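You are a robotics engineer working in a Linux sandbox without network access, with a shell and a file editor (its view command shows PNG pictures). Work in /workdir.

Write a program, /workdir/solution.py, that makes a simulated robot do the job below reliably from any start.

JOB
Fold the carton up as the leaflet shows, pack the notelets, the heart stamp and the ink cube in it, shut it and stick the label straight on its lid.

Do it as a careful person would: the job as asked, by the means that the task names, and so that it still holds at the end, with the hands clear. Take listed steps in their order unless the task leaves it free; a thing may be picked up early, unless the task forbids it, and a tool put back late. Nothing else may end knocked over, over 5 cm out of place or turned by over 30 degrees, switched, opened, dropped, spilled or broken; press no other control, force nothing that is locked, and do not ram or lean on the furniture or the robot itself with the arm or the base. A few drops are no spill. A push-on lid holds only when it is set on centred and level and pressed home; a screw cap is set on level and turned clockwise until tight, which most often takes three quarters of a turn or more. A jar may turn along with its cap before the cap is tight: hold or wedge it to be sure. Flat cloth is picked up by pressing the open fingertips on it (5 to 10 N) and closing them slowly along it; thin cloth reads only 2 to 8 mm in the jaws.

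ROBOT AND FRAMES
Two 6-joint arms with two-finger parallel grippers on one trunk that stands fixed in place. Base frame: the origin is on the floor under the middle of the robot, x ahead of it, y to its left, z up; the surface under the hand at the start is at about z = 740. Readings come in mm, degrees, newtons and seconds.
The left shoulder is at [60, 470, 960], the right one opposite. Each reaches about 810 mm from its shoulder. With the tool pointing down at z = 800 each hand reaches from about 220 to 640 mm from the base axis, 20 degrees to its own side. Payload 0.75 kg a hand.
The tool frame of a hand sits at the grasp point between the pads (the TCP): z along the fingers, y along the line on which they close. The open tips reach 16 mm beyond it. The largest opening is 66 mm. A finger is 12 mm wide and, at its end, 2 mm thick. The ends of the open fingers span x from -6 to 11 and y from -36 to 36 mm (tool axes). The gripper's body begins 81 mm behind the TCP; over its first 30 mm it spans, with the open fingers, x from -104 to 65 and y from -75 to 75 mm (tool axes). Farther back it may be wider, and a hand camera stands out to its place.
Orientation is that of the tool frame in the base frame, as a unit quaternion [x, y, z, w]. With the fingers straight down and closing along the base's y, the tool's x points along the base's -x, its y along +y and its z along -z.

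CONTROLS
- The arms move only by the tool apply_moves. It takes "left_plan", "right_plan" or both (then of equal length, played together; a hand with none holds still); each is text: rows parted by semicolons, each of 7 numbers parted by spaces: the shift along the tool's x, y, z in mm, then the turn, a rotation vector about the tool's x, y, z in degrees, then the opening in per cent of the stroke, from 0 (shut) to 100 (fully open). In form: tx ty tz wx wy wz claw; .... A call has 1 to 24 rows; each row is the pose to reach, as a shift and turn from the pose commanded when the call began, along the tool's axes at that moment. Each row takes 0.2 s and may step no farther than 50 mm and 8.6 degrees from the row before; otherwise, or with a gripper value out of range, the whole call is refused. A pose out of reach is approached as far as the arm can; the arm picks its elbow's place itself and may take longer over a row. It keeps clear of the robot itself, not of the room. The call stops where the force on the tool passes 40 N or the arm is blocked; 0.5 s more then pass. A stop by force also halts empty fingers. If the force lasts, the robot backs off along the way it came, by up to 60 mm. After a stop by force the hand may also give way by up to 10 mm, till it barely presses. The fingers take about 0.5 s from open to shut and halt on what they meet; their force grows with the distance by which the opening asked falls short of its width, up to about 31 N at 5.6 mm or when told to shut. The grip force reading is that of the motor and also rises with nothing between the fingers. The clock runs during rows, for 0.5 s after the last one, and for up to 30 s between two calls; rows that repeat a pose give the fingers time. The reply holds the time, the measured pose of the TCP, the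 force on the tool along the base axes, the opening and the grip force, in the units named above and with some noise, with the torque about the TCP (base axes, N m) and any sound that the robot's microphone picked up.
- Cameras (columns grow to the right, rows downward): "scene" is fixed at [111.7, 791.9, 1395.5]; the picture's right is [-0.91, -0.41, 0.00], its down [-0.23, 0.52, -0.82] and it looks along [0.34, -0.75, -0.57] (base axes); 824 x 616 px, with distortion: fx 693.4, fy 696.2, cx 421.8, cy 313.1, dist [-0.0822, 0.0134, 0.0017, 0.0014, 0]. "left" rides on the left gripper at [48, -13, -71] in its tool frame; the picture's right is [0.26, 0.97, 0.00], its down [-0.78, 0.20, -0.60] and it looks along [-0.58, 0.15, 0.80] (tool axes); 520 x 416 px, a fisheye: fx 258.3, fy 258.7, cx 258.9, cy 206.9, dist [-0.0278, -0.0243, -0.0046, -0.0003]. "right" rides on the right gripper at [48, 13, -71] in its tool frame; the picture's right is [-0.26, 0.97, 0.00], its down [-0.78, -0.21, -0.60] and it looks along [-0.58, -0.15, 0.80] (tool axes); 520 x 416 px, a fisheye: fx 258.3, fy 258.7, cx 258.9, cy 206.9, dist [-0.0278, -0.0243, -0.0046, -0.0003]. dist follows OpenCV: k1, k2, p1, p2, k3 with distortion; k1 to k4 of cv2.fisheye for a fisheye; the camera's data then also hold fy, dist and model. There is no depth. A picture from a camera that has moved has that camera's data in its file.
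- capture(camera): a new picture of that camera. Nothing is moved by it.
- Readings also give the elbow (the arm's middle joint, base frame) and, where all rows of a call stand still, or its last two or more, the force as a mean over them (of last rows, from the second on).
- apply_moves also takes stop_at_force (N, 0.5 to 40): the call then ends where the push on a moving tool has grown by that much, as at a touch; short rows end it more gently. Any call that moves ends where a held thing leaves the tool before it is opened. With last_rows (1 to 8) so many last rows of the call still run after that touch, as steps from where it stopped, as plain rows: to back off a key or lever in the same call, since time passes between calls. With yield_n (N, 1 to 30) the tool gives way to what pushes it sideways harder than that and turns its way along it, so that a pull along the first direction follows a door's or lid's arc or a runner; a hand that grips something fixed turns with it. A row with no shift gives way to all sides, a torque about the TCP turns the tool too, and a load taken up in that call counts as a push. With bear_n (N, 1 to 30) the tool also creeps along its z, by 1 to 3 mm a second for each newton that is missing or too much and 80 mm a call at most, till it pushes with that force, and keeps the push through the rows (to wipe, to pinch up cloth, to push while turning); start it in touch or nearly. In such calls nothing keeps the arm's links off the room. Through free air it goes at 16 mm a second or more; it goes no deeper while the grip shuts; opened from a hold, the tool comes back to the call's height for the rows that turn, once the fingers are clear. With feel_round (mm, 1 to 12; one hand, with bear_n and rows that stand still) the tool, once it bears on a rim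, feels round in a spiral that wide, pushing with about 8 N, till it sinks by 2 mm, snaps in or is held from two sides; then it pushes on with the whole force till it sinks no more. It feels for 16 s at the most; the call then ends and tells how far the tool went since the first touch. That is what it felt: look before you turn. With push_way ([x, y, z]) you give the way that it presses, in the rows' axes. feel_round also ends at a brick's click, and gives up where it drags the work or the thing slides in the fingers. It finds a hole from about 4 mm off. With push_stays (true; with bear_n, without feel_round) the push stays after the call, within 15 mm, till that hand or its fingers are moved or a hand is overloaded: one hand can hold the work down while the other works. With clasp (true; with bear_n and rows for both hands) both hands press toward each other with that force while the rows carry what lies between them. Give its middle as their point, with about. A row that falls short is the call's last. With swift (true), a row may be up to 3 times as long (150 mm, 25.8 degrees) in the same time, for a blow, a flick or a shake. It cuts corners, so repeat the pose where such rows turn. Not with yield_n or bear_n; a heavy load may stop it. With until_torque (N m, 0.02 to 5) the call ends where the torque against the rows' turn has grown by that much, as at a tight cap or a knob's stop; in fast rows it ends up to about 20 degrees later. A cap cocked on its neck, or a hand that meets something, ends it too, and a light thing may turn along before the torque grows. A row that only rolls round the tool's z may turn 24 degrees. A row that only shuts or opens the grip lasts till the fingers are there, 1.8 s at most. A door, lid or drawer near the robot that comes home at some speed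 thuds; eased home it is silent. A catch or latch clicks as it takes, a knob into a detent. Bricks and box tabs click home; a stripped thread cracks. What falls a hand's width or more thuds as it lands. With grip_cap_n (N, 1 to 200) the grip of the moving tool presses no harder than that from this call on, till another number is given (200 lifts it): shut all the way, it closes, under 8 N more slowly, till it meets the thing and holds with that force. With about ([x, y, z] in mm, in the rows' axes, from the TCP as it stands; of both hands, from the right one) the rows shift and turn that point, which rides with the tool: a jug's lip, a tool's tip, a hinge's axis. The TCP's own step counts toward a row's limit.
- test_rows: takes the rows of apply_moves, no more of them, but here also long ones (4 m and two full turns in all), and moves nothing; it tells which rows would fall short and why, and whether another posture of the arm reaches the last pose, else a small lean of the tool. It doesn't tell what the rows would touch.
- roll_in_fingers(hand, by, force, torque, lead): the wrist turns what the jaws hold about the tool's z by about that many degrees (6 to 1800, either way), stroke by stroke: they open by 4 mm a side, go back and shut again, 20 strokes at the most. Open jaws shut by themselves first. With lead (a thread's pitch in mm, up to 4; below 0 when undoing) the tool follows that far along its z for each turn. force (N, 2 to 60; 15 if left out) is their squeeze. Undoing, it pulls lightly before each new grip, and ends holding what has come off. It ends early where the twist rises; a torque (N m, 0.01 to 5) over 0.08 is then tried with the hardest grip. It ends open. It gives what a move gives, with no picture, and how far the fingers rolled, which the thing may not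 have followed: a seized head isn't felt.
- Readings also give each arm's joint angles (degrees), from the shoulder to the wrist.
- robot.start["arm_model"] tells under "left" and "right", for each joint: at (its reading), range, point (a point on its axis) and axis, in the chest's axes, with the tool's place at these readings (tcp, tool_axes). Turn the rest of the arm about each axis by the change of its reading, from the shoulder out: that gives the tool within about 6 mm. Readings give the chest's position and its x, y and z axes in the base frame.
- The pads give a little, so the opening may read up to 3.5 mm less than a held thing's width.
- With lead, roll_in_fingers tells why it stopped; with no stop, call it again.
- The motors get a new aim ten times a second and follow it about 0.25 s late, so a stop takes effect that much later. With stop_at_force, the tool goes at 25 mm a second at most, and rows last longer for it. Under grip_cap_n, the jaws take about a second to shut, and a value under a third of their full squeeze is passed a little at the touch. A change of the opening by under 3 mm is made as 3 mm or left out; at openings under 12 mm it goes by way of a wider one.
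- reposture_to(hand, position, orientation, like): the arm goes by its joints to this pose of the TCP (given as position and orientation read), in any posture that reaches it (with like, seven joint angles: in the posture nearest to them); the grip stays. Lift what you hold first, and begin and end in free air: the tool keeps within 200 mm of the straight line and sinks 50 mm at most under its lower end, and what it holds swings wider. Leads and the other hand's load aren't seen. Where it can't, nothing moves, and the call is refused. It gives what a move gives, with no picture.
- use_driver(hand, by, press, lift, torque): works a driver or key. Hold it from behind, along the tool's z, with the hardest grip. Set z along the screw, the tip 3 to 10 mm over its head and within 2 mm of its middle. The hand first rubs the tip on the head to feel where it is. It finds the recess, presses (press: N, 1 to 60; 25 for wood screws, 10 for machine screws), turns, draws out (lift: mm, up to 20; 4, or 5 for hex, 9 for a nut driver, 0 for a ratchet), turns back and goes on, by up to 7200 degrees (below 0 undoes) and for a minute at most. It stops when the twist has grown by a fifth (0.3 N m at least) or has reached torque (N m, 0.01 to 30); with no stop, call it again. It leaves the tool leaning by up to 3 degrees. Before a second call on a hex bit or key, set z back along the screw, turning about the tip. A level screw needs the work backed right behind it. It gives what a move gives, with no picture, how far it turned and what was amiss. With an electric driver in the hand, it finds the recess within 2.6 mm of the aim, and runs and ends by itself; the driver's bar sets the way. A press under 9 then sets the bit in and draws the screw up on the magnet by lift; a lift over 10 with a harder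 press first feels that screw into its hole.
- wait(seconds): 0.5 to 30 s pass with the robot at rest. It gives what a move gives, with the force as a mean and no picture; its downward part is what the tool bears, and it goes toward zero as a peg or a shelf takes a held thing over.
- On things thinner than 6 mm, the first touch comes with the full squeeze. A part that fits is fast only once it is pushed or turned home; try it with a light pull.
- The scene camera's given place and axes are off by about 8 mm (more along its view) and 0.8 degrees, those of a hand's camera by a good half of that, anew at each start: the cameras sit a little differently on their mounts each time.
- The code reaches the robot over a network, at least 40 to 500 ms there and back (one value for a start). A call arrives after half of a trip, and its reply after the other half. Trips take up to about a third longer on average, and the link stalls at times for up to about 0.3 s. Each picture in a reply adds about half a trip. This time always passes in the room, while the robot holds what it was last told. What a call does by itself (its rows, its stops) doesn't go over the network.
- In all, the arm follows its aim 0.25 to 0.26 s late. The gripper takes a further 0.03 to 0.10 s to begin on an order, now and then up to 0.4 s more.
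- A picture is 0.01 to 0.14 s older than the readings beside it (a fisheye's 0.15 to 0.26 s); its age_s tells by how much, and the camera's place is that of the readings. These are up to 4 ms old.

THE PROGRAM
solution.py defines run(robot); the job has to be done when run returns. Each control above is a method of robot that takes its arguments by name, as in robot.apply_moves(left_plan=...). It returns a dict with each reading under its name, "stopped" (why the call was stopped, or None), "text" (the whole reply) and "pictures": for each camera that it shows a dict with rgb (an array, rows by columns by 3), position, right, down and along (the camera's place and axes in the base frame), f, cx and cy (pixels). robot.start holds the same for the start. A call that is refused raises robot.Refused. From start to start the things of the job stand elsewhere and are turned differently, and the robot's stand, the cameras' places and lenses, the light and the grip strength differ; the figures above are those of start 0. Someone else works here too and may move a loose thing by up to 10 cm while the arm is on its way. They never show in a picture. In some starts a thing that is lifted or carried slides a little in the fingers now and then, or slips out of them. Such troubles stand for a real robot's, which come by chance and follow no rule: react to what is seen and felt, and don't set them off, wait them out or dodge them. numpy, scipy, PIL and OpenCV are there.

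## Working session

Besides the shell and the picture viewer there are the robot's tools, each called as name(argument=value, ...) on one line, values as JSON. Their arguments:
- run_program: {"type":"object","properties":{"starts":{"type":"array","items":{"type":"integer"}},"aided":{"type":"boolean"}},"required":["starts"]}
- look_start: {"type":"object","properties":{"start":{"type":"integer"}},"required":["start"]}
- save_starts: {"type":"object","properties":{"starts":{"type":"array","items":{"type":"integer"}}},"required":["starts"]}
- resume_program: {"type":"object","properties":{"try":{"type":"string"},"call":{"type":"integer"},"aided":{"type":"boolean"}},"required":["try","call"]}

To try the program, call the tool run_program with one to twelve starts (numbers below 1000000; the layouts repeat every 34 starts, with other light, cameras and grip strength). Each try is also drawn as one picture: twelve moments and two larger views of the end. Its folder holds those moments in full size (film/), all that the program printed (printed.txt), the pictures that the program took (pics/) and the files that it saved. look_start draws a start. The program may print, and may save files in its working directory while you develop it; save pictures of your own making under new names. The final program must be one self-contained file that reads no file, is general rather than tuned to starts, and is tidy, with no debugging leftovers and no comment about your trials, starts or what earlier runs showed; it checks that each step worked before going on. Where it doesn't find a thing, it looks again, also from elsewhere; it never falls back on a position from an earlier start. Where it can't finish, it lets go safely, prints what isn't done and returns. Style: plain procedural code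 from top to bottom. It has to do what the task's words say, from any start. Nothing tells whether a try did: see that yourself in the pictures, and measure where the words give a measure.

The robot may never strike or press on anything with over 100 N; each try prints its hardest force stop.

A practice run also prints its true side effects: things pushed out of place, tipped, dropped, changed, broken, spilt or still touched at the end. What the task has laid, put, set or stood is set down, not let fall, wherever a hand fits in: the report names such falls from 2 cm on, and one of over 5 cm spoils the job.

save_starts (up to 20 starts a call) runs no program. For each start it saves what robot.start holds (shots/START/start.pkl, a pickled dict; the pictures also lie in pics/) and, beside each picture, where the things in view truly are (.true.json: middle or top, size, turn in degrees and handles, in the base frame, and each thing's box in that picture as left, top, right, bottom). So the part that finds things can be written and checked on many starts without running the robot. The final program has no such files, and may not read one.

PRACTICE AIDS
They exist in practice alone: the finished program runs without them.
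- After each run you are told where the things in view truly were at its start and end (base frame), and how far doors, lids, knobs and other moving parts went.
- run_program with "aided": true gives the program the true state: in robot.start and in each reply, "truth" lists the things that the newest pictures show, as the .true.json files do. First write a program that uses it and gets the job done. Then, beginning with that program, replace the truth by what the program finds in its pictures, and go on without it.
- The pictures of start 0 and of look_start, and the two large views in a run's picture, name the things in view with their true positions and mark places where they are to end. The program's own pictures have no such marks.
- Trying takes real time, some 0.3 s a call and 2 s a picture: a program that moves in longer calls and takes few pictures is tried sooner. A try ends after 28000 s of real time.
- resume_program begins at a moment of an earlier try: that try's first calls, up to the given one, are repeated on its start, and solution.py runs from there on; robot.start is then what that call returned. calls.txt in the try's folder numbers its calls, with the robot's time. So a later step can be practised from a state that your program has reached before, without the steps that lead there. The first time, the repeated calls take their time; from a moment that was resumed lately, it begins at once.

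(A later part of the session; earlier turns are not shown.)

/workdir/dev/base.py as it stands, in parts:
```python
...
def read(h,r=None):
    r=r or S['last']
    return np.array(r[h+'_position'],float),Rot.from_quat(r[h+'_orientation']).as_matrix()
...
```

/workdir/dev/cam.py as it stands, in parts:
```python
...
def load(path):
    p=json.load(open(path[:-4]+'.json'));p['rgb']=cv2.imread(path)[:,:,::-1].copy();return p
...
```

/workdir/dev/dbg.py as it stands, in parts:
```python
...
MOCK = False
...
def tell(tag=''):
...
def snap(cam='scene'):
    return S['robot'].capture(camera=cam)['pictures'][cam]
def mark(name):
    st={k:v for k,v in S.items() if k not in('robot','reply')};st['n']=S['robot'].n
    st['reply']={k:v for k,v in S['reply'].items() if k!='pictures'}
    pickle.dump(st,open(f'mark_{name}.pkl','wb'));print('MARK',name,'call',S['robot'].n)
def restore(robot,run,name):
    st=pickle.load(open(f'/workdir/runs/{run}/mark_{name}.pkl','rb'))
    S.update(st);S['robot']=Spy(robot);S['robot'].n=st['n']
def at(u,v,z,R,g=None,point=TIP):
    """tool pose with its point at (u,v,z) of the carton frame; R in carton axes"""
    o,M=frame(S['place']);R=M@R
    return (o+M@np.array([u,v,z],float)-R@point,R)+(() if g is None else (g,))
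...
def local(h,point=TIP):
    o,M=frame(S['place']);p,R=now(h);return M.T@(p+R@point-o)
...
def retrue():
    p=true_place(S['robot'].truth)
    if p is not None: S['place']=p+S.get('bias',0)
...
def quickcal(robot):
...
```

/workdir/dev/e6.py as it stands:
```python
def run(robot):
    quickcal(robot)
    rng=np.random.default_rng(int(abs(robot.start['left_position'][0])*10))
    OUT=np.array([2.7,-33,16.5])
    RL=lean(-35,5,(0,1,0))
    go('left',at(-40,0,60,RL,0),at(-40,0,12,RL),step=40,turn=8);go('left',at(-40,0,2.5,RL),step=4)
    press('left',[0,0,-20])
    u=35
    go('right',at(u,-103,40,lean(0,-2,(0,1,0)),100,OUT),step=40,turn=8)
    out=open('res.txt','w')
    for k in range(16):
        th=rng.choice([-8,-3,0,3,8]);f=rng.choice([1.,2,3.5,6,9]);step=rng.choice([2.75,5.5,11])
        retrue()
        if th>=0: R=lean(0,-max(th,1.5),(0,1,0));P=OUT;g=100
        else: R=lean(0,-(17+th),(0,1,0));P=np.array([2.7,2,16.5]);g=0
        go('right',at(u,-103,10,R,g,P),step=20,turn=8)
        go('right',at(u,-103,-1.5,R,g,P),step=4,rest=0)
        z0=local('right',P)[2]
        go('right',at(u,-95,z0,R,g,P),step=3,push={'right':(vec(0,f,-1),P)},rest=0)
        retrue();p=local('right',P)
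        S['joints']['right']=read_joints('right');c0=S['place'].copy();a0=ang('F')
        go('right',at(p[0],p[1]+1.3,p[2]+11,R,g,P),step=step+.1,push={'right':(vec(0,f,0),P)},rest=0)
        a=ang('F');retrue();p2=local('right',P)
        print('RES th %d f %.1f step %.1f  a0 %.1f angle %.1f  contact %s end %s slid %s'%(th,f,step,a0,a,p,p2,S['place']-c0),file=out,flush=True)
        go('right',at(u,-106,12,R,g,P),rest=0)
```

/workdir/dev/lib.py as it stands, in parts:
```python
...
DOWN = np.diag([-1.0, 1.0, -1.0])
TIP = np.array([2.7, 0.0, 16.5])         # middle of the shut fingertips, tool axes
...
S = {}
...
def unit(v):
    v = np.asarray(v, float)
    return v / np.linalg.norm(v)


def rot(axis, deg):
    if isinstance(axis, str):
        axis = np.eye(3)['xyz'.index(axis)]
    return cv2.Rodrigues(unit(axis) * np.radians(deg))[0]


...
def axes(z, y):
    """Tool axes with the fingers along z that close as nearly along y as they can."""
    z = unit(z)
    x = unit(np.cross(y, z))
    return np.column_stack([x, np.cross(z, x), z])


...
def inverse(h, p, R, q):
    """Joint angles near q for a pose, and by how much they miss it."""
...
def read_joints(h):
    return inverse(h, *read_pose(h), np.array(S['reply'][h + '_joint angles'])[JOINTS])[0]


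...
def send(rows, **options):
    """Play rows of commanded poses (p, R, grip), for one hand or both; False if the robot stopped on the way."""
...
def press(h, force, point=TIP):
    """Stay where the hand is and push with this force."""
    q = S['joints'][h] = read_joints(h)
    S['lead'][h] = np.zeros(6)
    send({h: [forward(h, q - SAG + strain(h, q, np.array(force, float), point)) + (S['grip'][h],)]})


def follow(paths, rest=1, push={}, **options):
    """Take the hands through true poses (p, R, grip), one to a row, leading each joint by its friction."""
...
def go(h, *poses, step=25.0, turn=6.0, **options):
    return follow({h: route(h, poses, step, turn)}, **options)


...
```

```bash
cd /workdir/dev; sed -i 's/    u=35$/    u=50/' e6.py; cat lib.py dbg.py e6.py > ../solution.py; for s in $(seq 0 33); do python3 - <<E
import json,glob
for f in glob.glob('/workdir/shots/$s/pics/*scene.true.json'):
    print($s,[(t['centre'][:2],t['yaw']) for t in json.load(open(f))['things'] if t['name']=='carton'],end=' ')
E
python3 mock.py $s 2>&1 | tail -1 | cut -c1-100; done; python3 -c "
import pickle;s=pickle.load(open('/workdir/shots/0/start.pkl','rb'));print(s['arm_model']['right']['range'],s['arm_model']['left']['range'])"
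```

```text
0 [([304.0, 48.0], -75.0)] start 0 time 153 calls 103
1 [([343.0, -11.0], -101.0)] sol.Failed: the right hand does not reach [244. -46. 768.] [ 69.  38.  93.  -8.  49. 175.]
2 [([336.0, 22.0], -76.0)] start 2 time 152 calls 103
3 [([303.0, -58.0], -113.0)] sol.Failed: the right hand does not reach [220. -88. 807.] [ 68.  26. 105.  -2.  49. 175.]
4 [([390.0, 46.0], -122.0)] sol.Failed: the right hand does not reach [303.  29. 807.] [ 65.  51.  57.  -2.  72. 180.]
5 [([313.0, -90.0], -58.0)] start 5 time 150 calls 103
6 [([322.0, 152.0], -78.0)] sol.Failed: the right hand does not reach [317.  77. 766.] [ 66.  69.  30.  -2.  79. 144.]
7 [([284.0, 89.0], -101.0)] sol.Failed: the right hand does not reach [205.  51. 798.] [ 75.  48.  64.  -2.  67. 177.]
8 [([312.0, -17.0], -61.0)] start 8 time 152 calls 103
9 [([418.0, -133.0], -114.0)] sol.Failed: the left hand does not reach [429. -64. 827.] [ 46.  75.  12.  32.  82. -63.]
10 [([375.0, -50.0], -90.0)] sol.Failed: the right hand does not reach [ 266. -103.  762.] [ 67.  31. 109. -22.  36. 174.]
11 [([362.0, 33.0], -90.0)] sol.Failed: the right hand does not reach [253. -19. 766.] [ 72.  41.  88. -18.  48. 174.]
12 [([387.0, -72.0], -87.0)] start 12 time 152 calls 103
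13 [([366.0, -27.0], -68.0)] start 13 time 151 calls 103
14 [([353.0, -37.0], -92.0)] sol.Failed: the right hand does not reach [242. -85. 766.] [ 71.  32. 106. -21.  40. 179.]
15 [([310.0, 68.0], -104.0)] sol.Failed: the right hand does not reach [229.  34. 798.] [ 72.  47.  68.  -2.  65. 178.]
16 [([351.0, 64.0], -72.0)] start 16 time 155 calls 103
17 [([330.0, -12.0], -121.0)] sol.Failed: the right hand does not reach [245. -42. 816.] [ 67.  33.  90.  -2.  57. 174.]
18 [([399.0, 33.0], -63.0)] start 18 time 152 calls 103
19 [([275.0, 44.0], -113.0)] sol.Failed: the right hand does not reach [192.  12. 807.] [ 75.  40.  79.  -2.  61. 181.]
20 [([321.0, -171.0], -112.0)] sol.Failed: the left hand does not reach [ 339. -128.  815.] [ 56.  69.  28.  33.  69. -65.]
21 [([347.0, 53.0], -103.0)] sol.Failed: the right hand does not reach [264.  18. 771.] [ 70.  48.  71.  -9.  60. 178.]
22 [([246.0, -97.0], -100.0)] sol.Failed: the right hand does not reach [ 167. -138.  798.] [ 73.  19. 121.  -3.  40. 175.]
23 [([319.0, 20.0], -100.0)] sol.Failed: the right hand does not reach [227. -17. 787.] [ 72.  39.  86.  -7.  54. 177.]
24 [([416.0, -32.0], -114.0)] sol.Failed: the right hand does not reach [329. -51. 784.] [ 59.  41.  81.  -6.  57. 177.]
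25 [([361.0, 59.0], -99.0)] sol.Failed: the right hand does not reach [247.  24. 766.] [ 73.  48.  72. -10.  59. 177.]
26 [([403.0, 61.0], -115.0)] sol.Failed: the right hand does not reach [317.  43. 798.] [ 64.  57.  48.  -2.  75. 180.]
27 [([319.0, -16.0], -95.0)] sol.Failed: the right hand does not reach [207. -59. 766.] [ 74.  34. 101. -13.  44. 179.]
28 [([359.0, 87.0], -92.0)] sol.Failed: the right hand does not reach [249.  37. 766.] [ 75.  50.  70. -16.  58. 175.]
29 [([436.0, -126.0], -106.0)] sol.Failed: the left hand does not reach [450. -81. 815.] [ 46.  87.  -9.  31.  87. -58.]
30 [([259.0, 106.0], -78.0)] start 30 time 158 calls 103
31 [([363.0, 65.0], -106.0)] sol.Failed: the right hand does not reach [269.  37. 787.] [ 70.  51.  63.  -7.  66. 178.]
32 [([341.0, 63.0], -100.0)] sol.Failed: the right hand does not reach [250.  26. 787.] [ 71.  47.  70.  -7.  62. 174.]
33 [([330.0, -121.0], -61.0)] start 33 time 148 calls 101
[[-175.0, 175.0], [-104.0, 70.0], [0.0, 0.0], [2.0, 178.0], [-175.0, 175.0], [-105.0, 126.0], [-175.0, 175.0]] [[-175.0, 175.0], [-104.0, 70.0], [0.0, 0.0], [2.0, 178.0], [-175.0, 175.0], [-105.0, 126.0], [-175.0, 175.0]]
```

```bash
cd /workdir/dev; sed -i 's/OUT=np.array(\[2.7,-33,16.5\])/OUT=np.array([2.7,33,16.5])/; s/lean(0,-2,(0,1,0))/lean(0,-2,(0,-1,0))/; s/-max(th,1.5),(0,1,0)/-max(th,1.5),(0,-1,0)/; s/-(17+th),(0,1,0));P=np.array(\[2.7,2,16.5\])/-(17+th),(0,-1,0));P=np.array([2.7,-2,16.5])/; s/    u=50$/    u=42/' e6.py; cat lib.py dbg.py e6.py > ../solution.py; for s in 1 11 14 27 23 10; do python3 mock.py $s 2>&1 | tail -1 | cut -c1-100; done
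```

```text
start 1 time 152 calls 103
start 11 time 154 calls 103
start 14 time 152 calls 103
start 27 time 157 calls 103
start 23 time 156 calls 103
start 10 time 154 calls 103
```

run_program(starts=[1,11,14,10], aided=true)

```text
start 1: the program ran to its end; ended at 132 s after 103 calls; force stops 0; side effects: none; picture: runs/011_start1/film.png
truly, at the start (base frame, mm): carton middle [343.0, -11.0, 741.0], turned -101.0 degrees; notelets middle [610.0, -423.0, 755.0], turned 49.0 degrees; carton inside top [347.0, -12.0, 742.0], turned -101.0 degrees; heart stamp middle [553.0, -353.0, 757.0], turned 38.0 degrees; ink cube middle [486.0, -307.0, 755.0], turned 51.0 degrees; label middle [391.0, 384.0, 815.0], turned -68.0 degrees; carton left outer wall middle [363.0, 88.0, 741.0], turned to -0.0 degrees (shut 90.0, open 0.0); carton left front ear middle [293.0, 93.0, 741.0], turned to -0.0 degrees (shut 90.0, open 0.0); carton left wall top middle [368.0, 115.0, 741.0], turned to -0.0 degrees (shut 90.0, open 0.0); carton front wall middle [274.0, 2.0, 741.0], turned to 0.0 degrees (shut 90.0, open 0.0); carton left back ear middle [429.0, 67.0, 741.0], turned to 0.0 degrees (shut 90.0, open 0.0); carton back wall middle [413.0, -25.0, 741.0], turned to -0.0 degrees (shut 90.0, open 0.0); carton left inner wall middle [373.0, 141.0, 741.0], turned to -0.0 degrees (shut 90.0, open 0.0); carton right outer wall middle [324.0, -110.0, 741.0], turned to -0.0 degrees (shut 90.0, open 0.0); carton left lid wing middle [499.0, 46.0, 741.0], turned to 0.0 degrees (shut 90.0, open 0.0); carton lid middle [482.0, -38.0, 741.0], turned to -0.0 degrees (shut 90.0, open 0.0)
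truly, at the end (base frame, mm): carton middle [429.0, -5.0, 741.0], turned -74.0 degrees; notelets middle [610.0, -423.0, 755.0], turned 49.0 degrees; carton inside top [433.0, -4.0, 742.0], turned -74.0 degrees; heart stamp middle [553.0, -353.0, 757.0], turned 38.0 degrees; ink cube middle [486.0, -307.0, 755.0], turned 51.0 degrees; label middle [391.0, 384.0, 815.0], turned -68.0 degrees; carton right front ear middle [388.0, -114.0, 741.0], turned to 0.0 degrees (shut 90.0, open 0.0); carton left front ear middle [337.0, 65.0, 741.0], turned to 0.1 degrees (shut 90.0, open 0.0); carton front wall middle [362.0, -25.0, 741.0], turned to -0.1 degrees (shut 90.0, open 0.0); carton left outer wall middle [402.0, 92.0, 741.0], turned to -0.0 degrees (shut 90.0, open 0.0); carton right outer wall middle [457.0, -102.0, 741.0], turned to -0.0 degrees (shut 90.0, open 0.0); carton left wall top middle [394.0, 118.0, 741.0], turned to 0.0 degrees (shut 90.0, open 0.0); carton right wall top middle [465.0, -129.0, 741.0], turned to 0.0 degrees (shut 90.0, open 0.0); carton left inner wall middle [387.0, 144.0, 741.0], turned to 0.0 degrees (shut 90.0, open 0.0); carton right inner wall middle [472.0, -154.0, 741.0], turned to 0.0 degrees (shut 90.0, open 0.0); carton left back ear middle [470.0, 103.0, 741.0], turned to 0.1 degrees (shut 90.0, open 0.0)
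truly, parts that move: carton left outer wall turns from 90 (shut) to 0 (open) degrees: -0 at the start, -0 to 0.2 on the way, -0 at the end; carton left front ear turns from 90 (shut) to 0 (open) degrees: -0 at the start, -0 to 0.1 on the way, 0.1 at the end; carton left wall top turns from 90 (shut) to 0 (open) degrees: -0 at the start, -0 to -0 on the way, 0 at the end; carton front wall turns from 90 (shut) to 0 (open) degrees: 0 at the start, -0.1 to 6.3 on the way, -0.1 at the end; carton left back ear turns from 90 (shut) to 0 (open) degrees: 0 at the start, 0 to 0.1 on the way, 0.1 at the end; carton back wall turns from 90 (shut) to 0 (open) degrees: -0 at the start, -0 to 0.1 on the way, -0 at the end; carton left inner wall turns from 90 (shut) to 0 (open) degrees: -0 at the start, -0 to -0 on the way, 0 at the end; carton right outer wall turns from 90 (shut) to 0 (open) degrees: -0 at the start, -0 to 0.2 on the way, -0 at the end
4
MARK cal call 19
HALT right None [('right hand out of reach, approached as far as the arm can', "row 2 (row 2: the arm would meet the robot's body; short by 7.0 mm and 1.0 degrees)")]
HALT right None [('right hand out of reach, approached as far as the arm can', "row 1 (row 1: the arm would meet the robot's body; short by 4.0 mm and 0.0 degrees)")]
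HALT right None [('right hand out of reach, approached as far as the arm can', "row 2 (row 2: the arm would meet the robot's body; short by 6.0 mm and 0.0 degrees)")]
HALT right None [('right hand out of reach, approached as far as the arm can', "row 1 (row 1: the arm would meet the robot's body; short by 16.0 mm and 1.0 degrees)")]
HALT right stopped in row 6 (right hand): the arm was blocked (hand on the robot's body); the commanded pose is now the measured one []
HALT right None [('right hand out of reach, approached as far as the arm can', "row 1 (row 1: the arm would meet the robot's body; short by 11.0 mm and 1.0 degrees)")]
HALT right None [('right hand out of reach, approached as far as the arm can', "row 1 (row 1: the arm would meet the robot's body; short by 9.0 mm and 0.0 degrees)")]
HALT right None [('right hand out of reach, approached as far as the arm can', "row 1 (row 1: the arm would meet the robot's body; short by 15.0 mm and 1.0 degrees)")]
HALT right None [('right hand out of reach, approached as far as the arm can', "row 1 (row 1: the arm would meet the robot's body; short by 10.0 mm and 1.0 degrees)")]
HALT right None [('right hand out of reach, approached as far as the arm can', "row 1 (row 1: the arm would meet the robot's body; short by 6.0 mm and 0.0 degrees)")]
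HALT right None [('right hand out of reach, approached as far as the arm can', "row 1 (row 1: the arm would meet the robot's body; short by 12.0 mm and 0.0 degrees)")]
HALT right None [('right hand out of reach, approached as far as the arm can', "row 1 (row 1: the arm would meet the robot's body; short by 17.0 mm and 5.0 degrees)")]
HALT right None [('right hand out of reach, approached as far as the arm can', "row 1 (row 1: the arm would meet the robot's body; short by 8.0 mm and 1.0 degrees)")]
HALT right None [('right hand out of reach, approached as far as the arm can', "row 1 (row 1: the arm would meet the robot's body; short by 26.0 mm and 4.0 degrees)")]
HALT right None [('right hand out of reach, approached as far as the arm can', "row 1 (row 1: the arm would meet the robot's body; short by 4.0 mm and 0.0 degrees)")]

start 11: the program ran to its end; ended at 134 s after 103 calls; force stops 0; side effects: stationery box is still touched; picture: runs/011_start11/film.png
truly, at the start (base frame, mm): carton middle [362.0, 33.0, 741.0], turned -90.0 degrees; notelets middle [407.0, -319.0, 755.0], turned -87.0 degrees; carton inside top [366.0, 33.0, 742.0], turned -90.0 degrees; heart stamp middle [497.0, -330.0, 757.0], turned -98.0 degrees; ink cube middle [577.0, -316.0, 755.0], turned -85.0 degrees; label middle [378.0, 384.0, 815.0], turned -123.0 degrees; carton left outer wall middle [362.0, 134.0, 741.0], turned to -0.0 degrees (shut 90.0, open 0.0); carton left front ear middle [292.0, 126.0, 741.0], turned to -0.0 degrees (shut 90.0, open 0.0); carton left wall top middle [362.0, 162.0, 741.0], turned to -0.0 degrees (shut 90.0, open 0.0); carton front wall middle [291.0, 33.0, 741.0], turned to 0.0 degrees (shut 90.0, open 0.0); carton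 left inner wall middle [362.0, 188.0, 741.0], turned to -0.0 degrees (shut 90.0, open 0.0); carton left back ear middle [431.0, 126.0, 741.0], turned to 0.0 degrees (shut 90.0, open 0.0); carton back wall middle [433.0, 33.0, 741.0], turned to -0.0 degrees (shut 90.0, open 0.0); carton right front ear middle [292.0, -60.0, 741.0], turned to -0.0 degrees (shut 90.0, open 0.0); carton left lid wing middle [504.0, 119.0, 741.0], turned to 0.0 degrees (shut 90.0, open 0.0); carton right outer wall middle [362.0, -68.0, 741.0], turned to -0.0 degrees (shut 90.0, open 0.0)
truly, at the end (base frame, mm): carton middle [412.0, 57.0, 741.0], turned -48.0 degrees; notelets middle [407.0, -319.0, 755.0], turned -87.0 degrees; carton inside top [415.0, 60.0, 742.0], turned -48.0 degrees; heart stamp middle [497.0, -330.0, 757.0], turned -98.0 degrees; ink cube middle [577.0, -316.0, 755.0], turned -85.0 degrees; label middle [378.0, 384.0, 815.0], turned -123.0 degrees; carton front wall middle [359.0, 9.0, 741.0], turned to 0.0 degrees (shut 90.0, open 0.0); carton left outer wall middle [344.0, 132.0, 741.0], turned to 0.2 degrees (shut 90.0, open 0.0); carton right front ear middle [423.0, -58.0, 741.0], turned to 0.6 degrees (shut 90.0, open 0.0); carton left wall top middle [325.0, 152.0, 741.0], turned to -0.0 degrees (shut 90.0, open 0.0); carton left front ear middle [298.0, 79.0, 741.0], turned to 0.3 degrees (shut 90.0, open 0.0); carton left back ear middle [400.0, 172.0, 741.0], turned to 0.4 degrees (shut 90.0, open 0.0); carton back wall middle [464.0, 105.0, 741.0], turned to 0.2 degrees (shut 90.0, open 0.0); carton right outer wall middle [480.0, -18.0, 741.0], turned to 0.4 degrees (shut 90.0, open 0.0); carton left inner wall middle [307.0, 171.0, 741.0], turned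 to -0.0 degrees (shut 90.0, open 0.0); carton right wall top middle [498.0, -38.0, 741.0], turned to -0.1 degrees (shut 90.0, open 0.0)
truly, parts that move: carton left outer wall turns from 90 (shut) to 0 (open) degrees: -0 at the start, -0 to 0.2 on the way, 0.2 at the end; carton left front ear turns from 90 (shut) to 0 (open) degrees: -0 at the start, -0 to 0.4 on the way, 0.3 at the end; carton left wall top turns from 90 (shut) to 0 (open) degrees: -0 at the start, -0 to -0 on the way, -0 at the end; carton front wall turns from 90 (shut) to 0 (open) degrees: 0 at the start, 0 to 6.4 on the way, 0 at the end; carton left inner wall turns from 90 (shut) to 0 (open) degrees: -0 at the start, -0 to -0 on the way, -0 at the end; carton left back ear turns from 90 (shut) to 0 (open) degrees: 0 at the start, 0 to 0.4 on the way, 0.4 at the end; carton back wall turns from 90 (shut) to 0 (open) degrees: -0 at the start, -0 to 0.2 on the way, 0.2 at the end; carton right front ear turns from 90 (shut) to 0 (open) degrees: -0 at the start, -0 to 0.6 on the way, 0.6 at the end
calibration [-0.1 -0.1 -0.4  0.5 -0.3  0.7 -0.7 -1.3 -0.2 -4.1  4.4  1.7 -0.1 -0.2 -0.  -1.   0.3 -0.7  1.4  1.7  0.1  1.7 -3.3  2.9 -0.4  0.9  0. ] 0.3444394005304174
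MARK cal call 19

start 14: the program ran to its end; ended at 128 s after 103 calls; force stops 0; side effects: stationery box is still touched; picture: runs/011_start14/film.png
truly, at the start (base frame, mm): carton middle [353.0, -37.0, 741.0], turned -92.0 degrees; notelets middle [484.0, -408.0, 755.0], turned 128.0 degrees; carton inside top [357.0, -37.0, 742.0], turned -92.0 degrees; heart stamp middle [404.0, -450.0, 757.0], turned 117.0 degrees; ink cube middle [346.0, -507.0, 755.0], turned 130.0 degrees; label middle [391.0, 210.0, 815.0], turned -79.0 degrees; carton front wall middle [283.0, -34.0, 741.0], turned to 0.0 degrees (shut 90.0, open 0.0); carton left front ear middle [288.0, 59.0, 741.0], turned to -0.0 degrees (shut 90.0, open 0.0); carton left outer wall middle [357.0, 64.0, 741.0], turned to -0.0 degrees (shut 90.0, open 0.0); carton left wall top middle [359.0, 91.0, 741.0], turned to -0.0 degrees (shut 90.0, open 0.0); carton right front ear middle [280.0, -127.0, 741.0], turned to -0.0 degrees (shut 90.0, open 0.0); carton left inner wall middle [360.0, 118.0, 741.0], turned to -0.0 degrees (shut 90.0, open 0.0); carton back wall middle [424.0, -40.0, 741.0], turned to -0.0 degrees (shut 90.0, open 0.0); carton right outer wall middle [349.0, -138.0, 741.0], turned to -0.0 degrees (shut 90.0, open 0.0); carton left back ear middle [426.0, 53.0, 741.0], turned to 0.0 degrees (shut 90.0, open 0.0); carton right wall top middle [348.0, -165.0, 741.0], turned to -0.0 degrees (shut 90.0, open 0.0)
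truly, at the end (base frame, mm): carton middle [407.0, -16.0, 741.0], turned -54.0 degrees; notelets middle [484.0, -408.0, 755.0], turned 128.0 degrees; carton inside top [410.0, -14.0, 742.0], turned -54.0 degrees; heart stamp middle [404.0, -450.0, 757.0], turned 117.0 degrees; ink cube middle [346.0, -507.0, 755.0], turned 130.0 degrees; label middle [392.0, 212.0, 815.0], turned -77.0 degrees; carton front wall middle [350.0, -57.0, 741.0], turned to 1.1 degrees (shut 90.0, open 0.0); carton left outer wall middle [347.0, 66.0, 741.0], turned to 0.6 degrees (shut 90.0, open 0.0); carton right front ear middle [405.0, -132.0, 742.0], turned to 1.1 degrees (shut 90.0, open 0.0); carton left front ear middle [296.0, 18.0, 742.0], turned to 1.4 degrees (shut 90.0, open 0.0); carton left wall top middle [331.0, 88.0, 741.0], turned to 0.0 degrees (shut 90.0, open 0.0); carton left back ear middle [408.0, 100.0, 741.0], turned to 0.9 degrees (shut 90.0, open 0.0); carton back wall middle [464.0, 26.0, 741.0], turned to 0.4 degrees (shut 90.0, open 0.0); carton right outer wall middle [466.0, -98.0, 741.0], turned to 0.3 degrees (shut 90.0, open 0.0); carton left inner wall middle [315.0, 109.0, 742.0], turned to -0.0 degrees (shut 90.0, open 0.0); carton right wall top middle [482.0, -120.0, 741.0], turned to -0.1 degrees (shut 90.0, open 0.0)
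truly, parts that move: carton front wall turns from 90 (shut) to 0 (open) degrees: 0 at the start, 0 to 14.2 on the way, 1.1 at the end; carton left front ear turns from 90 (shut) to 0 (open) degrees: -0 at the start, -0 to 1.4 on the way, 1.4 at the end; carton left outer wall turns from 90 (shut) to 0 (open) degrees: -0 at the start, -0 to 0.6 on the way, 0.6 at the end; carton left wall top turns from 90 (shut) to 0 (open) degrees: -0 at the start, -0 to -0 on the way, 0 at the end; carton right front ear turns from 90 (shut) to 0 (open) degrees: -0 at the start, -0 to 1.1 on the way, 1.1 at the end; carton left inner wall turns from 90 (shut) to 0 (open) degrees: -0 at the start, -0 to -0 on the way, -0 at the end; carton back wall turns from 90 (shut) to 0 (open) degrees: -0 at the start, -0 to 0.5 on the way, 0.4 at the end; carton right outer wall turns from 90 (shut) to 0 (open) degrees: -0 at the start, -0 to 0.5 on the way, 0.3 at the end
calibration [-0.  -0.1 -0.  -1.3 -0.4  0.4  3.8  0.   1.9  7.8 -3.9 -1.4 -0.   0.5 -0.1  0.1  0.5 -0.7 -1.1  1.2  1.5  1.8 -3.1 -0.5 -0.   0.2  0.1] 0.32846327340269843
MARK cal call 19

start 10: the program ran to its end; ended at 146 s after 103 calls; force stops 0; side effects: stationery box is still touched; picture: runs/011_start10/film.png
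truly, at the start (base frame, mm): carton middle [375.0, -50.0, 741.0], turned -90.0 degrees; notelets middle [627.0, -428.0, 755.0], turned 79.0 degrees; carton inside top [379.0, -50.0, 742.0], turned -90.0 degrees; heart stamp middle [543.0, -394.0, 757.0], turned 68.0 degrees; ink cube middle [462.0, -387.0, 755.0], turned 81.0 degrees; label middle [340.0, 271.0, 815.0], turned -97.0 degrees; carton left outer wall middle [374.0, 51.0, 741.0], turned to -0.0 degrees (shut 90.0, open 0.0); carton left front ear middle [305.0, 42.0, 741.0], turned to -0.0 degrees (shut 90.0, open 0.0); carton left wall top middle [374.0, 78.0, 741.0], turned to -0.0 degrees (shut 90.0, open 0.0); carton front wall middle [304.0, -51.0, 741.0], turned to 0.0 degrees (shut 90.0, open 0.0); carton left inner wall middle [374.0, 104.0, 741.0], turned to -0.0 degrees (shut 90.0, open 0.0); carton left back ear middle [444.0, 43.0, 741.0], turned to 0.0 degrees (shut 90.0, open 0.0); carton back wall middle [446.0, -50.0, 741.0], turned to -0.0 degrees (shut 90.0, open 0.0); carton right inner wall middle [375.0, -205.0, 741.0], turned to -0.0 degrees (shut 90.0, open 0.0); carton left lid wing middle [517.0, 36.0, 741.0], turned to 0.0 degrees (shut 90.0, open 0.0); carton right front ear middle [306.0, -144.0, 741.0], turned to -0.0 degrees (shut 90.0, open 0.0)
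truly, at the end (base frame, mm): carton middle [422.0, -27.0, 741.0], turned -49.0 degrees; notelets middle [627.0, -428.0, 755.0], turned 79.0 degrees; carton inside top [425.0, -24.0, 742.0], turned -49.0 degrees; heart stamp middle [543.0, -394.0, 757.0], turned 68.0 degrees; ink cube middle [462.0, -387.0, 755.0], turned 81.0 degrees; label middle [340.0, 271.0, 815.0], turned -97.0 degrees; carton left outer wall middle [355.0, 49.0, 741.0], turned to 0.1 degrees (shut 90.0, open 0.0); carton front wall middle [369.0, -73.0, 741.0], turned to 0.6 degrees (shut 90.0, open 0.0); carton right front ear middle [431.0, -142.0, 741.0], turned to 0.6 degrees (shut 90.0, open 0.0); carton back wall middle [475.0, 20.0, 741.0], turned to 0.2 degrees (shut 90.0, open 0.0); carton left back ear middle [412.0, 89.0, 741.0], turned to 0.4 degrees (shut 90.0, open 0.0); carton left wall top middle [337.0, 70.0, 741.0], turned to -0.0 degrees (shut 90.0, open 0.0); carton left front ear middle [308.0, -3.0, 742.0], turned to 1.1 degrees (shut 90.0, open 0.0); carton left inner wall middle [319.0, 90.0, 741.0], turned to -0.0 degrees (shut 90.0, open 0.0); carton right outer wall middle [488.0, -102.0, 741.0], turned to 0.3 degrees (shut 90.0, open 0.0); carton right wall top middle [506.0, -123.0, 741.0], turned to -0.1 degrees (shut 90.0, open 0.0)
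truly, parts that move: carton left outer wall turns from 90 (shut) to 0 (open) degrees: -0 at the start, -0 to 0.2 on the way, 0.1 at the end; carton left front ear turns from 90 (shut) to 0 (open) degrees: -0 at the start, -0 to 1.1 on the way, 1.1 at the end; carton left wall top turns from 90 (shut) to 0 (open) degrees: -0 at the start, -0 to -0 on the way, -0 at the end; carton front wall turns from 90 (shut) to 0 (open) degrees: 0 at the start, 0 to 7.5 on the way, 0.6 at the end; carton left inner wall turns from 90 (shut) to 0 (open) degrees: -0 at the start, -0 to -0 on the way, -0 at the end; carton left back ear turns from 90 (shut) to 0 (open) degrees: 0 at the start, 0 to 0.4 on the way, 0.4 at the end; carton back wall turns from 90 (shut) to 0 (open) degrees: -0 at the start, -0 to 0.2 on the way, 0.2 at the end; carton right inner wall turns from 90 (shut) to 0 (open) degrees: -0 at the start, -0 to -0 on the way, -0 at the end
calibration [-0.2  0.1 -0.2  1.2  0.9 -0.8 -4.3  0.8  0.1  1.5 -2.1 -2.1  0.2  0.2  0.   0.1  0.2 -0.2 -0.5  0.1 -0.3 -0.4 -2.  -3.5  0.2 -0.1  0. ] 0.33978224534589
MARK cal call 19
```

```bash
cd /workdir/runs; cat 011_start*/res.txt | cut -c5-
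```

```text
th 3 f 2.0 step 11.0  a0 0.1 angle 5.2  contact [ 44.1 -95.   -3. ] end [ 44.8 -94.9   1.8] slid [ 1.5 -0.1  1.1]
th 3 f 1.0 step 11.0  a0 0.6 angle 6.3  contact [ 43.2 -95.2  -3. ] end [ 44.4 -94.7   2.2] slid [-0.  -0.1 -0. ]
th 0 f 3.5 step 11.0  a0 0.6 angle 4.7  contact [ 41.5 -95.1  -0.9] end [ 41.7 -95.    2.7] slid [3.5 0.4 2.6]
th 3 f 1.0 step 5.5  a0 0.1 angle 0.3  contact [ 44.8 -97.6  -2.8] end [ 48.1 -94.8   1.7] slid [0.3 0.  0.2]
th -8 f 1.0 step 11.0  a0 0.3 angle 0.3  contact [ 47.3 -81.1  10.1] end [ 47.4 -87.6  22.2] slid [0. 0. 0.]
th 8 f 2.0 step 11.0  a0 0.3 angle 0.3  contact [ 45.7 -85.1  11. ] end [ 49.7 -73.9  21.9] slid [0. 0. 0.]
th 3 f 2.0 step 11.0  a0 0.3 angle 0.3  contact [ 40.1 -93.2   2.5] end [ 42.7 -82.2  14. ] slid [0. 0. 0.]
th -8 f 1.0 step 5.5  a0 0.3 angle 0.3  contact [ 43.9 -90.1  14.8] end [ 43.4 -95.4  23.9] slid [0. 0. 0.]
th 8 f 1.0 step 11.0  a0 0.3 angle 0.3  contact [ 41.6 -98.1   8.8] end [ 44.4 -99.5  13. ] slid [0. 0. 0.]
th -8 f 2.0 step 11.0  a0 0.3 angle 0.3  contact [ 48.  -85.8   7. ] end [ 53.7 -75.5  17.1] slid [0. 0. 0.]
th -3 f 6.0 step 2.8  a0 0.3 angle 0.3  contact [ 47.9 -93.6  15.8] end [ 59.  -68.   23.7] slid [0. 0. 0.]
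th 3 f 1.0 step 5.5  a0 0.3 angle 0.3  contact [  39.7 -105.    -0.8] end [  38.2 -100.8    6.7] slid [0. 0. 0.]
th 0 f 3.5 step 5.5  a0 0.3 angle 0.1  contact [ 40.4 -95.7  -0.3] end [ 39.7 -90.9   7.7] slid [ 9.  -1.2  1.4]
th 0 f 3.5 step 11.0  a0 0.1 angle 0.1  contact [ 39.6 -96.6  -0.4] end [ 43.3 -92.1   3.6] slid [ 5.9 -0.7  1.6]
th -8 f 2.0 step 5.5  a0 0.1 angle 0.1  contact [  38.6 -102.9   -0.2] end [ 39.7 -95.8   8. ] slid [0.7 0.  0.3]
th 3 f 9.0 step 2.8  a0 -0.1 angle -0.1  contact [ 42.5 -96.8  -0.4] end [ 60.5 -81.    6.3] slid [14.1  1.4  2.9]
th 0 f 6.0 step 2.8  a0 0.1 angle 7.5  contact [ 42.9 -95.   -1.7] end [ 42.9 -95.    4.9] slid [8.6 3.  5.9]
th 8 f 9.0 step 2.8  a0 0.0 angle 0.1  contact [ 40.7 -95.5  -1.2] end [ 53.5 -69.6  14.2] slid [1.4 0.9 1.5]
th -3 f 6.0 step 5.5  a0 0.0 angle 0.0  contact [ 49.1 -81.5   3.3] end [ 57.3 -64.7  19.2] slid [-0.  -0.1 -0. ]
th 3 f 3.5 step 11.0  a0 0.0 angle 1.1  contact [ 45.9 -94.4  -1.2] end [ 47.8 -88.5   7.9] slid [0.9 0.4 1. ]
th 3 f 3.5 step 5.5  a0 0.4 angle 7.3  contact [ 44.9 -94.8  -1.6] end [ 45.1 -94.7   4.7] slid [1.8 1.  1.3]
th 3 f 1.0 step 2.8  a0 0.0 angle 1.0  contact [ 43.3 -94.9  -1.2] end [ 45.1 -90.4   7.7] slid [0.  0.  0.1]
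th 0 f 3.5 step 2.8  a0 0.6 angle 6.8  contact [ 44.8 -95.1  -1.7] end [ 44.7 -94.8   3.9] slid [1.6 1.1 1.8]
th 0 f 2.0 step 11.0  a0 0.0 angle 5.7  contact [ 44.5 -94.9  -1.6] end [ 44.3 -94.8   3.6] slid [0.1 0.  0.1]
th 0 f 6.0 step 2.8  a0 0.0 angle 1.2  contact [ 44.  -94.9  -1.4] end [ 47.9 -86.3   9.3] slid [4.1 2.4 3.5]
th 3 f 1.0 step 11.0  a0 1.2 angle 1.0  contact [ 43.3 -95.1  -1.5] end [ 44.4 -93.    6.9] slid [0. 0. 0.]
th -8 f 2.0 step 2.8  a0 0.0 angle 0.5  contact [ 45.3 -94.2  -1.1] end [ 47.6 -88.3  10.1] slid [ 0.  -0.1  0.1]
th -8 f 3.5 step 2.8  a0 0.0 angle 0.1  contact [ 45.3 -94.1  -1. ] end [ 48.3 -85.2  11.5] slid [0.3 0.2 0.3]
th -3 f 2.0 step 5.5  a0 0.1 angle 0.1  contact [ 43.9 -94.1  -0.9] end [ 46.5 -87.7  10.4] slid [0. 0. 0.]
th 0 f 6.0 step 5.5  a0 -0.0 angle 1.1  contact [ 44.6 -94.8  -1.5] end [ 47.2 -85.9  10.7] slid [2.6 2.2 2.7]
th -3 f 1.0 step 2.8  a0 1.1 angle 1.1  contact [ 44.1 -97.3  -0.8] end [ 45.  -91.4  10.8] slid [0.  0.  0.2]
th -8 f 6.0 step 2.8  a0 1.2 angle 0.6  contact [ 40.1 -94.4   0.6] end [ 42.8 -80.9  16. ] slid [0.4 0.4 0.6]
th 0 f 9.0 step 11.0  a0 0.1 angle 1.1  contact [ 43.1 -96.1  -2.3] end [ 64.4 -72.8   7.7] slid [10.4  4.4  7.8]
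th -8 f 1.0 step 5.5  a0 1.1 angle 1.4  contact [ 45.1 -94.2  -1.6] end [ 49.7 -90.6   6.5] slid [0. 0. 0.]
th 8 f 6.0 step 2.8  a0 0.4 angle 6.4  contact [ 45.9 -94.6  -1.8] end [ 45.6 -95.    3.7] slid [6.8 3.3 6. ]
th 0 f 1.0 step 11.0  a0 0.0 angle 0.0  contact [ 44.2 -95.3  -1.1] end [ 47.8 -92.6   5.8] slid [0. 0. 0.]
th -3 f 6.0 step 5.5  a0 0.0 angle 0.0  contact [ 54.2 -77.8   3.3] end [ 68.4 -59.9  16.5] slid [ 0.  0. -0.]
th -3 f 2.0 step 2.8  a0 0.0 angle 0.0  contact [ 47.2 -88.8   1.7] end [ 50.2 -81.4  11.8] slid [-0.1  0.   0.1]
th -3 f 6.0 step 5.5  a0 0.1 angle 0.0  contact [ 41.5 -94.   -0.9] end [ 51.3 -80.7  13.9] slid [1.9 1.1 1.9]
th 8 f 3.5 step 11.0  a0 0.0 angle 0.0  contact [ 49.  -86.3   1.2] end [ 55.6 -74.2  15.4] slid [0. 0. 0.]
th 0 f 3.5 step 2.8  a0 0.1 angle 0.0  contact [ 41.4 -95.3  -0.6] end [ 48.9 -84.8   9.2] slid [0.3 0.2 0.2]
th 0 f 1.0 step 11.0  a0 0.5 angle 1.3  contact [ 43.1 -95.8  -1.7] end [ 46.2 -94.8   2.7] slid [-0.1 -0.1  0.1]
th -3 f 3.5 step 5.5  a0 0.1 angle 0.1  contact [ 44.5 -93.8  -1.1] end [ 50.6 -84.5   9.9] slid [0.2 0.  0.1]
th 3 f 3.5 step 5.5  a0 0.0 angle 3.5  contact [ 45.5 -95.1  -2.1] end [ 45.6 -95.2   1.2] slid [1.4 0.8 1. ]
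th 8 f 6.0 step 5.5  a0 0.0 angle 0.1  contact [ 45.3 -95.   -1.7] end [ 50.5 -85.6   8.7] slid [1.6 1.2 1.7]
th -8 f 3.5 step 11.0  a0 0.1 angle 0.1  contact [ 46.7 -88.    1.4] end [ 51.1 -79.1  13.9] slid [ 0. -0.  0.]
th 0 f 6.0 step 5.5  a0 0.1 angle 0.1  contact [ 49.8 -83.    1.8] end [ 56.7 -74.7  10.3] slid [0. 0. 0.]
th 3 f 6.0 step 11.0  a0 0.0 angle 0.0  contact [ 50.5 -82.4   0.9] end [ 56.3 -71.9  10.9] slid [0. 0. 0.]
th 3 f 9.0 step 2.8  a0 0.0 angle 0.1  contact [ 39.7 -95.9  -0.6] end [ 53.8 -81.6   7.6] slid [12.8  4.4  9.8]
th 8 f 2.0 step 11.0  a0 0.0 angle 0.6  contact [ 42.9 -95.4  -0.3] end [ 47.3 -87.5  10.6] slid [0. 0. 0.]
th 0 f 2.0 step 2.8  a0 0.7 angle 8.6  contact [ 43.5 -95.7  -0.5] end [ 43.3 -95.5   6.5] slid [0.1 0.1 0.1]
th -8 f 3.5 step 11.0  a0 0.0 angle 0.3  contact [ 43.5 -95.   -0.1] end [ 49.5 -80.9  12.9] slid [0.1 0.2 0.3]
th -3 f 2.0 step 11.0  a0 0.3 angle 0.3  contact [ 43.1 -95.    0.2] end [ 49.1 -87.1   9.5] slid [-0.1  0.   0.1]
th 0 f 3.5 step 2.8  a0 0.3 angle 6.1  contact [ 41.8 -95.5  -0.7] end [ 41.9 -95.2   4.8] slid [0.7 0.4 0.7]
th 8 f 1.0 step 5.5  a0 0.2 angle 1.2  contact [ 42.1 -95.9  -0.5] end [ 46.7 -92.4   8.5] slid [-0.1  0.1 -0.1]
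th 3 f 6.0 step 11.0  a0 0.8 angle 7.9  contact [ 42.8 -95.3  -0.8] end [ 41.6 -95.5   6.5] slid [5.8 2.8 4.9]
th 3 f 9.0 step 11.0  a0 0.0 angle 0.0  contact [ 39.7 -96.6  -0.1] end [ 50.9 -74.7  15.3] slid [1.4 0.9 1.3]
th -3 f 1.0 step 2.8  a0 0.0 angle 0.1  contact [ 43.2 -95.3  -0.1] end [ 45.3 -90.2  11.1] slid [0. 0. 0.]
th 8 f 2.0 step 11.0  a0 0.1 angle 6.9  contact [ 44.5 -95.8  -0.6] end [ 44.9 -95.6   5.5] slid [-0.  -0.1 -0.1]
th -8 f 3.5 step 2.8  a0 0.0 angle 0.5  contact [ 45.3 -95.1  -0.3] end [ 51.7 -89.5  10.1] slid [0.1 0.  0. ]
th -8 f 9.0 step 5.5  a0 0.1 angle 4.4  contact [ 43.2 -94.8  -0.1] end [ 43.  -93.8   3.6] slid [ 0.6 -0.  -0.1]
th 0 f 9.0 step 11.0  a0 0.3 angle 0.3  contact [ 45.7 -90.2   3.8] end [ 56.1 -75.9  13.8] slid [0. 0. 0.]
th 3 f 2.0 step 11.0  a0 0.0 angle 6.0  contact [ 46.3 -96.   -0.7] end [ 46.7 -96.    4.6] slid [0. 0. 0.]
th 3 f 6.0 step 5.5  a0 0.8 angle 2.6  contact [ 45.1 -95.6  -0.9] end [ 44.8 -95.8   1.1] slid [0.2 0.  0.1]
```

View /workdir/runs/011_start14/film.png

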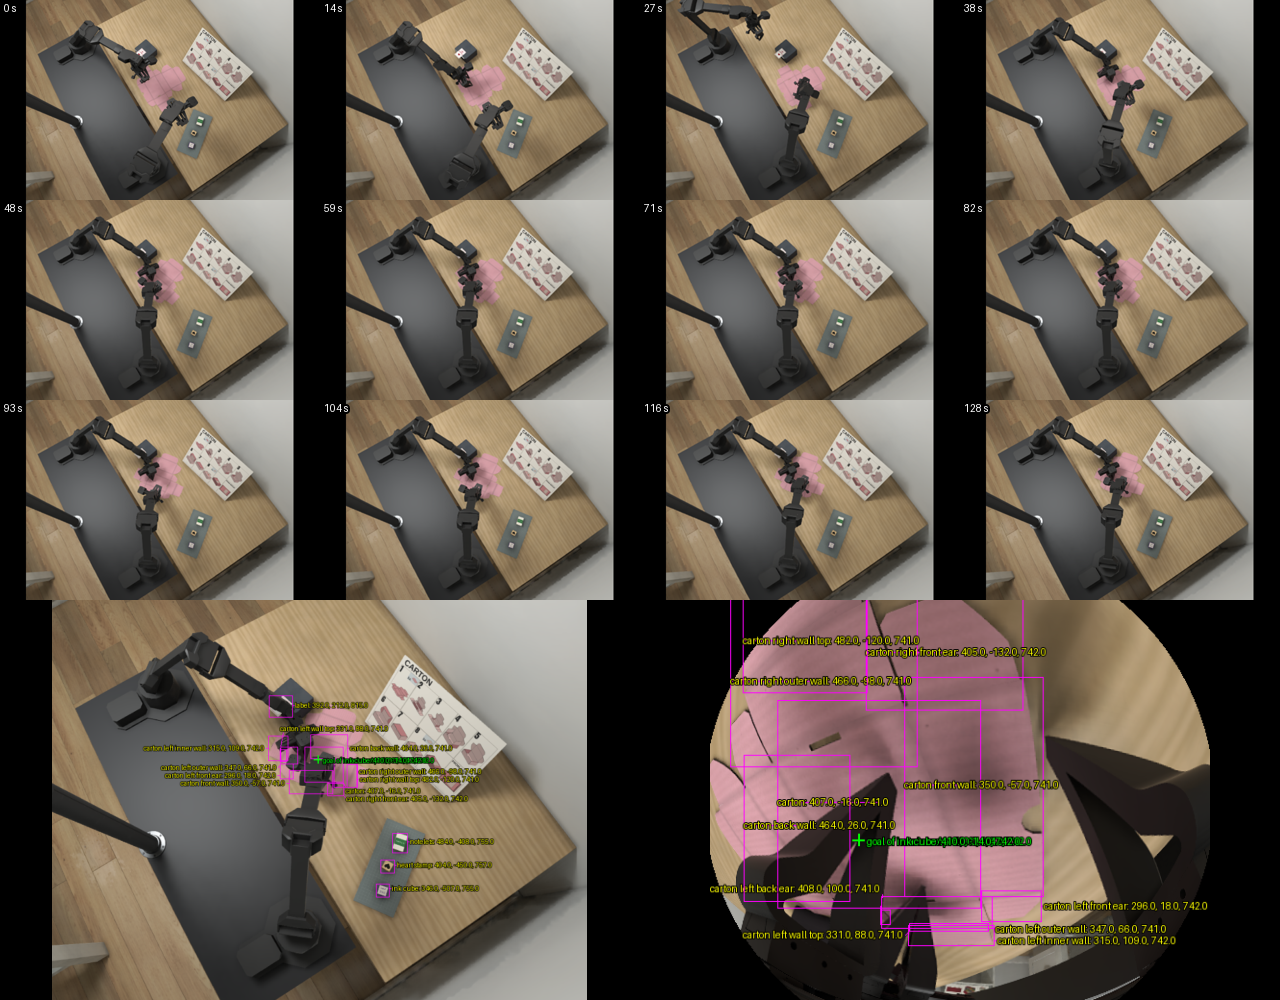

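```bash
cd /workdir/dev; cat > e7.py <<'E'
def best(h,z,y):
    """tool axes in the carton frame for fingers along z closing along +-y, whichever rolls the wrist least"""
    out=[]
    for s in(1,-1):
        R=axes(z,s*np.array(y,float));p,Rw=at(0,0,50,R)
        q,miss=inverse(h,p,Rw,np.array([50,30,80,0,60,0.]))
        out.append((abs(q[5])+miss,s))
    return axes(z,min(out)[1]*np.array(y,float))
def pinch(h,edge,n,D,gam,gap=6,F=15,tilt=1.6,turn=7,look_=False):
    n=np.r_[unit(n),0];ax=np.cross([0,0,1],n)      # turning about ax leans the hand inward
    R0=best(h,[0,0,-1],n);s=np.sign(R0[:,1]@n)
    R=rot(ax,-tilt)@R0
    OUT=np.array([2.7,-s*33,16.5]);e=np.r_[edge,0]-gap*n
    go(h,at(e[0],e[1],30,R,100,OUT),at(e[0],e[1],7,R,100,OUT),step=30,turn=7)
    go(h,at(e[0],e[1],0,R,100,OUT),step=3.6,push={h:([0,0,-F/2],TIP)},rest=0)
    press(h,[0,0,-F])
    IN=np.array([2.7,s*33,16.5]);a=(local(h,OUT),local(h,IN))
    send({h:[S['command'][h]+(D/.66,)]*2})
    w=S['reply'][h+'_width'];gf=S['reply'][h+'_grip_force']
    if look_: snap(h)
    retrue()
    IN=np.array([2.7,s*(w/2+1),16.5]);S['joints'][h]=read_joints(h);p=local(h,IN);o=local(h,IN*[1,-1,1])
    N=int(np.ceil(gam/turn))
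    follow({h:[at(*p,rot(ax,gam*(i+1)/N)@R,(D-(3.1 if i>=N//2 else 0))/.66,IN) for i in range(N)]},push={h:([0,0,-F],IN)},rest=0)
    if look_: snap(h)
    print('pinch',a,'w %.1f gf %.1f'%(w,gf),o,p,'end',local(h,IN),'w %.1f gf %.1f'%(S['reply'][h+'_width'],S['reply'][h+'_grip_force']))
    tell('rolled')
    Re=rot(ax,gam)@R;IN=np.array([2.7,s*34,16.5])
    go(h,at(*(p+[0,0,2]),Re,100,IN),at(*(p+[0,0,70]),Re,100,IN),at(*(p+[0,0,90]),R,100,IN),turn=7)
    tell('left')
def run(robot):
    if MOCK: quickcal(robot)
    else: restore(robot,'005_start11','cal'); S['bias']=np.array([-0.2,-1.7,-0.7]); retrue()
    go('left',([300,300,1000],DOWN),step=40,turn=7)
    pinch('right',(35,-95.5),(0,1),55,35,look_=True)
    snap('right');retrue()
    pinch('right',(179,22),(-1,0),57,40,look_=True)
    snap('right');retrue()
    pinch('right',(114.5,66),(-1,0),50,40,look_=True)
    snap('right');retrue();tell()
E
cat lib.py dbg.py e7.py > ../solution.py; python3 mock.py 11 2>&1 | tail -12 | cut -c1-200
```

```text
  File "/workdir/dev/mock.py", line 48, in <module>
    m=Mock(n,mod);mod.run(m);print('start',n,'time %.0f calls %d'%(m.t,m.calls))
                  ~~~~~~~^^^
  File "/workdir/solution.py", line 493, in run
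    pinch('right',(114.5,66),(-1,0),50,40,look_=True)
    ~~~~~^^^^^^^^^^^^^^^^^^^^^^^^^^^^^^^^^^^^^^^^^^^^
  File "/workdir/solution.py", line 478, in pinch
    follow({h:[at(*p,rot(ax,gam*(i+1)/N)@R,(D-(3.1 if i>=N//2 else 0))/.66,IN) for i in range(N)]},push={h:([0,0,-F],IN)},rest=0)
    ~~~~~~^^^^^^^^^^^^^^^^^^^^^^^^^^^^^^^^^^^^^^^^^^^^^^^^^^^^^^^^^^^^^^^^^^^^^^^^^^^^^^^^^^^^^^^^^^^^^^^^^^^^^^^^^^^^^^^^^^^^^^^
  File "/workdir/solution.py", line 175, in follow
    raise Failed('the %s hand does not reach %s %s' % (h, np.round(p), np.round(new)))
sol.Failed: the right hand does not reach [415. -64. 729.] [ 53.  70.  37. -11.  88.  55.]
```

```bash
cd /workdir/dev; python3 - <<'E'
s=open('e7.py').read()
s=s.replace("    pinch('right',(114.5,66),(-1,0),50,40,look_=True)\n    snap('right');retrue();tell()\n","    tell();mark('p')\n")
open('e7.py','w').write(s)
E
cat lib.py dbg.py e7.py > ../solution.py; python3 mock.py 11 2>&1 | tail -3 | cut -c1-200
```

```text
[38]  |  | [362  33 741] -90 t0 | R[172.    8.7  69.3] e[-0.   0.5  5.7] w66
MARK p call 38
start 11 time 65 calls 38
```

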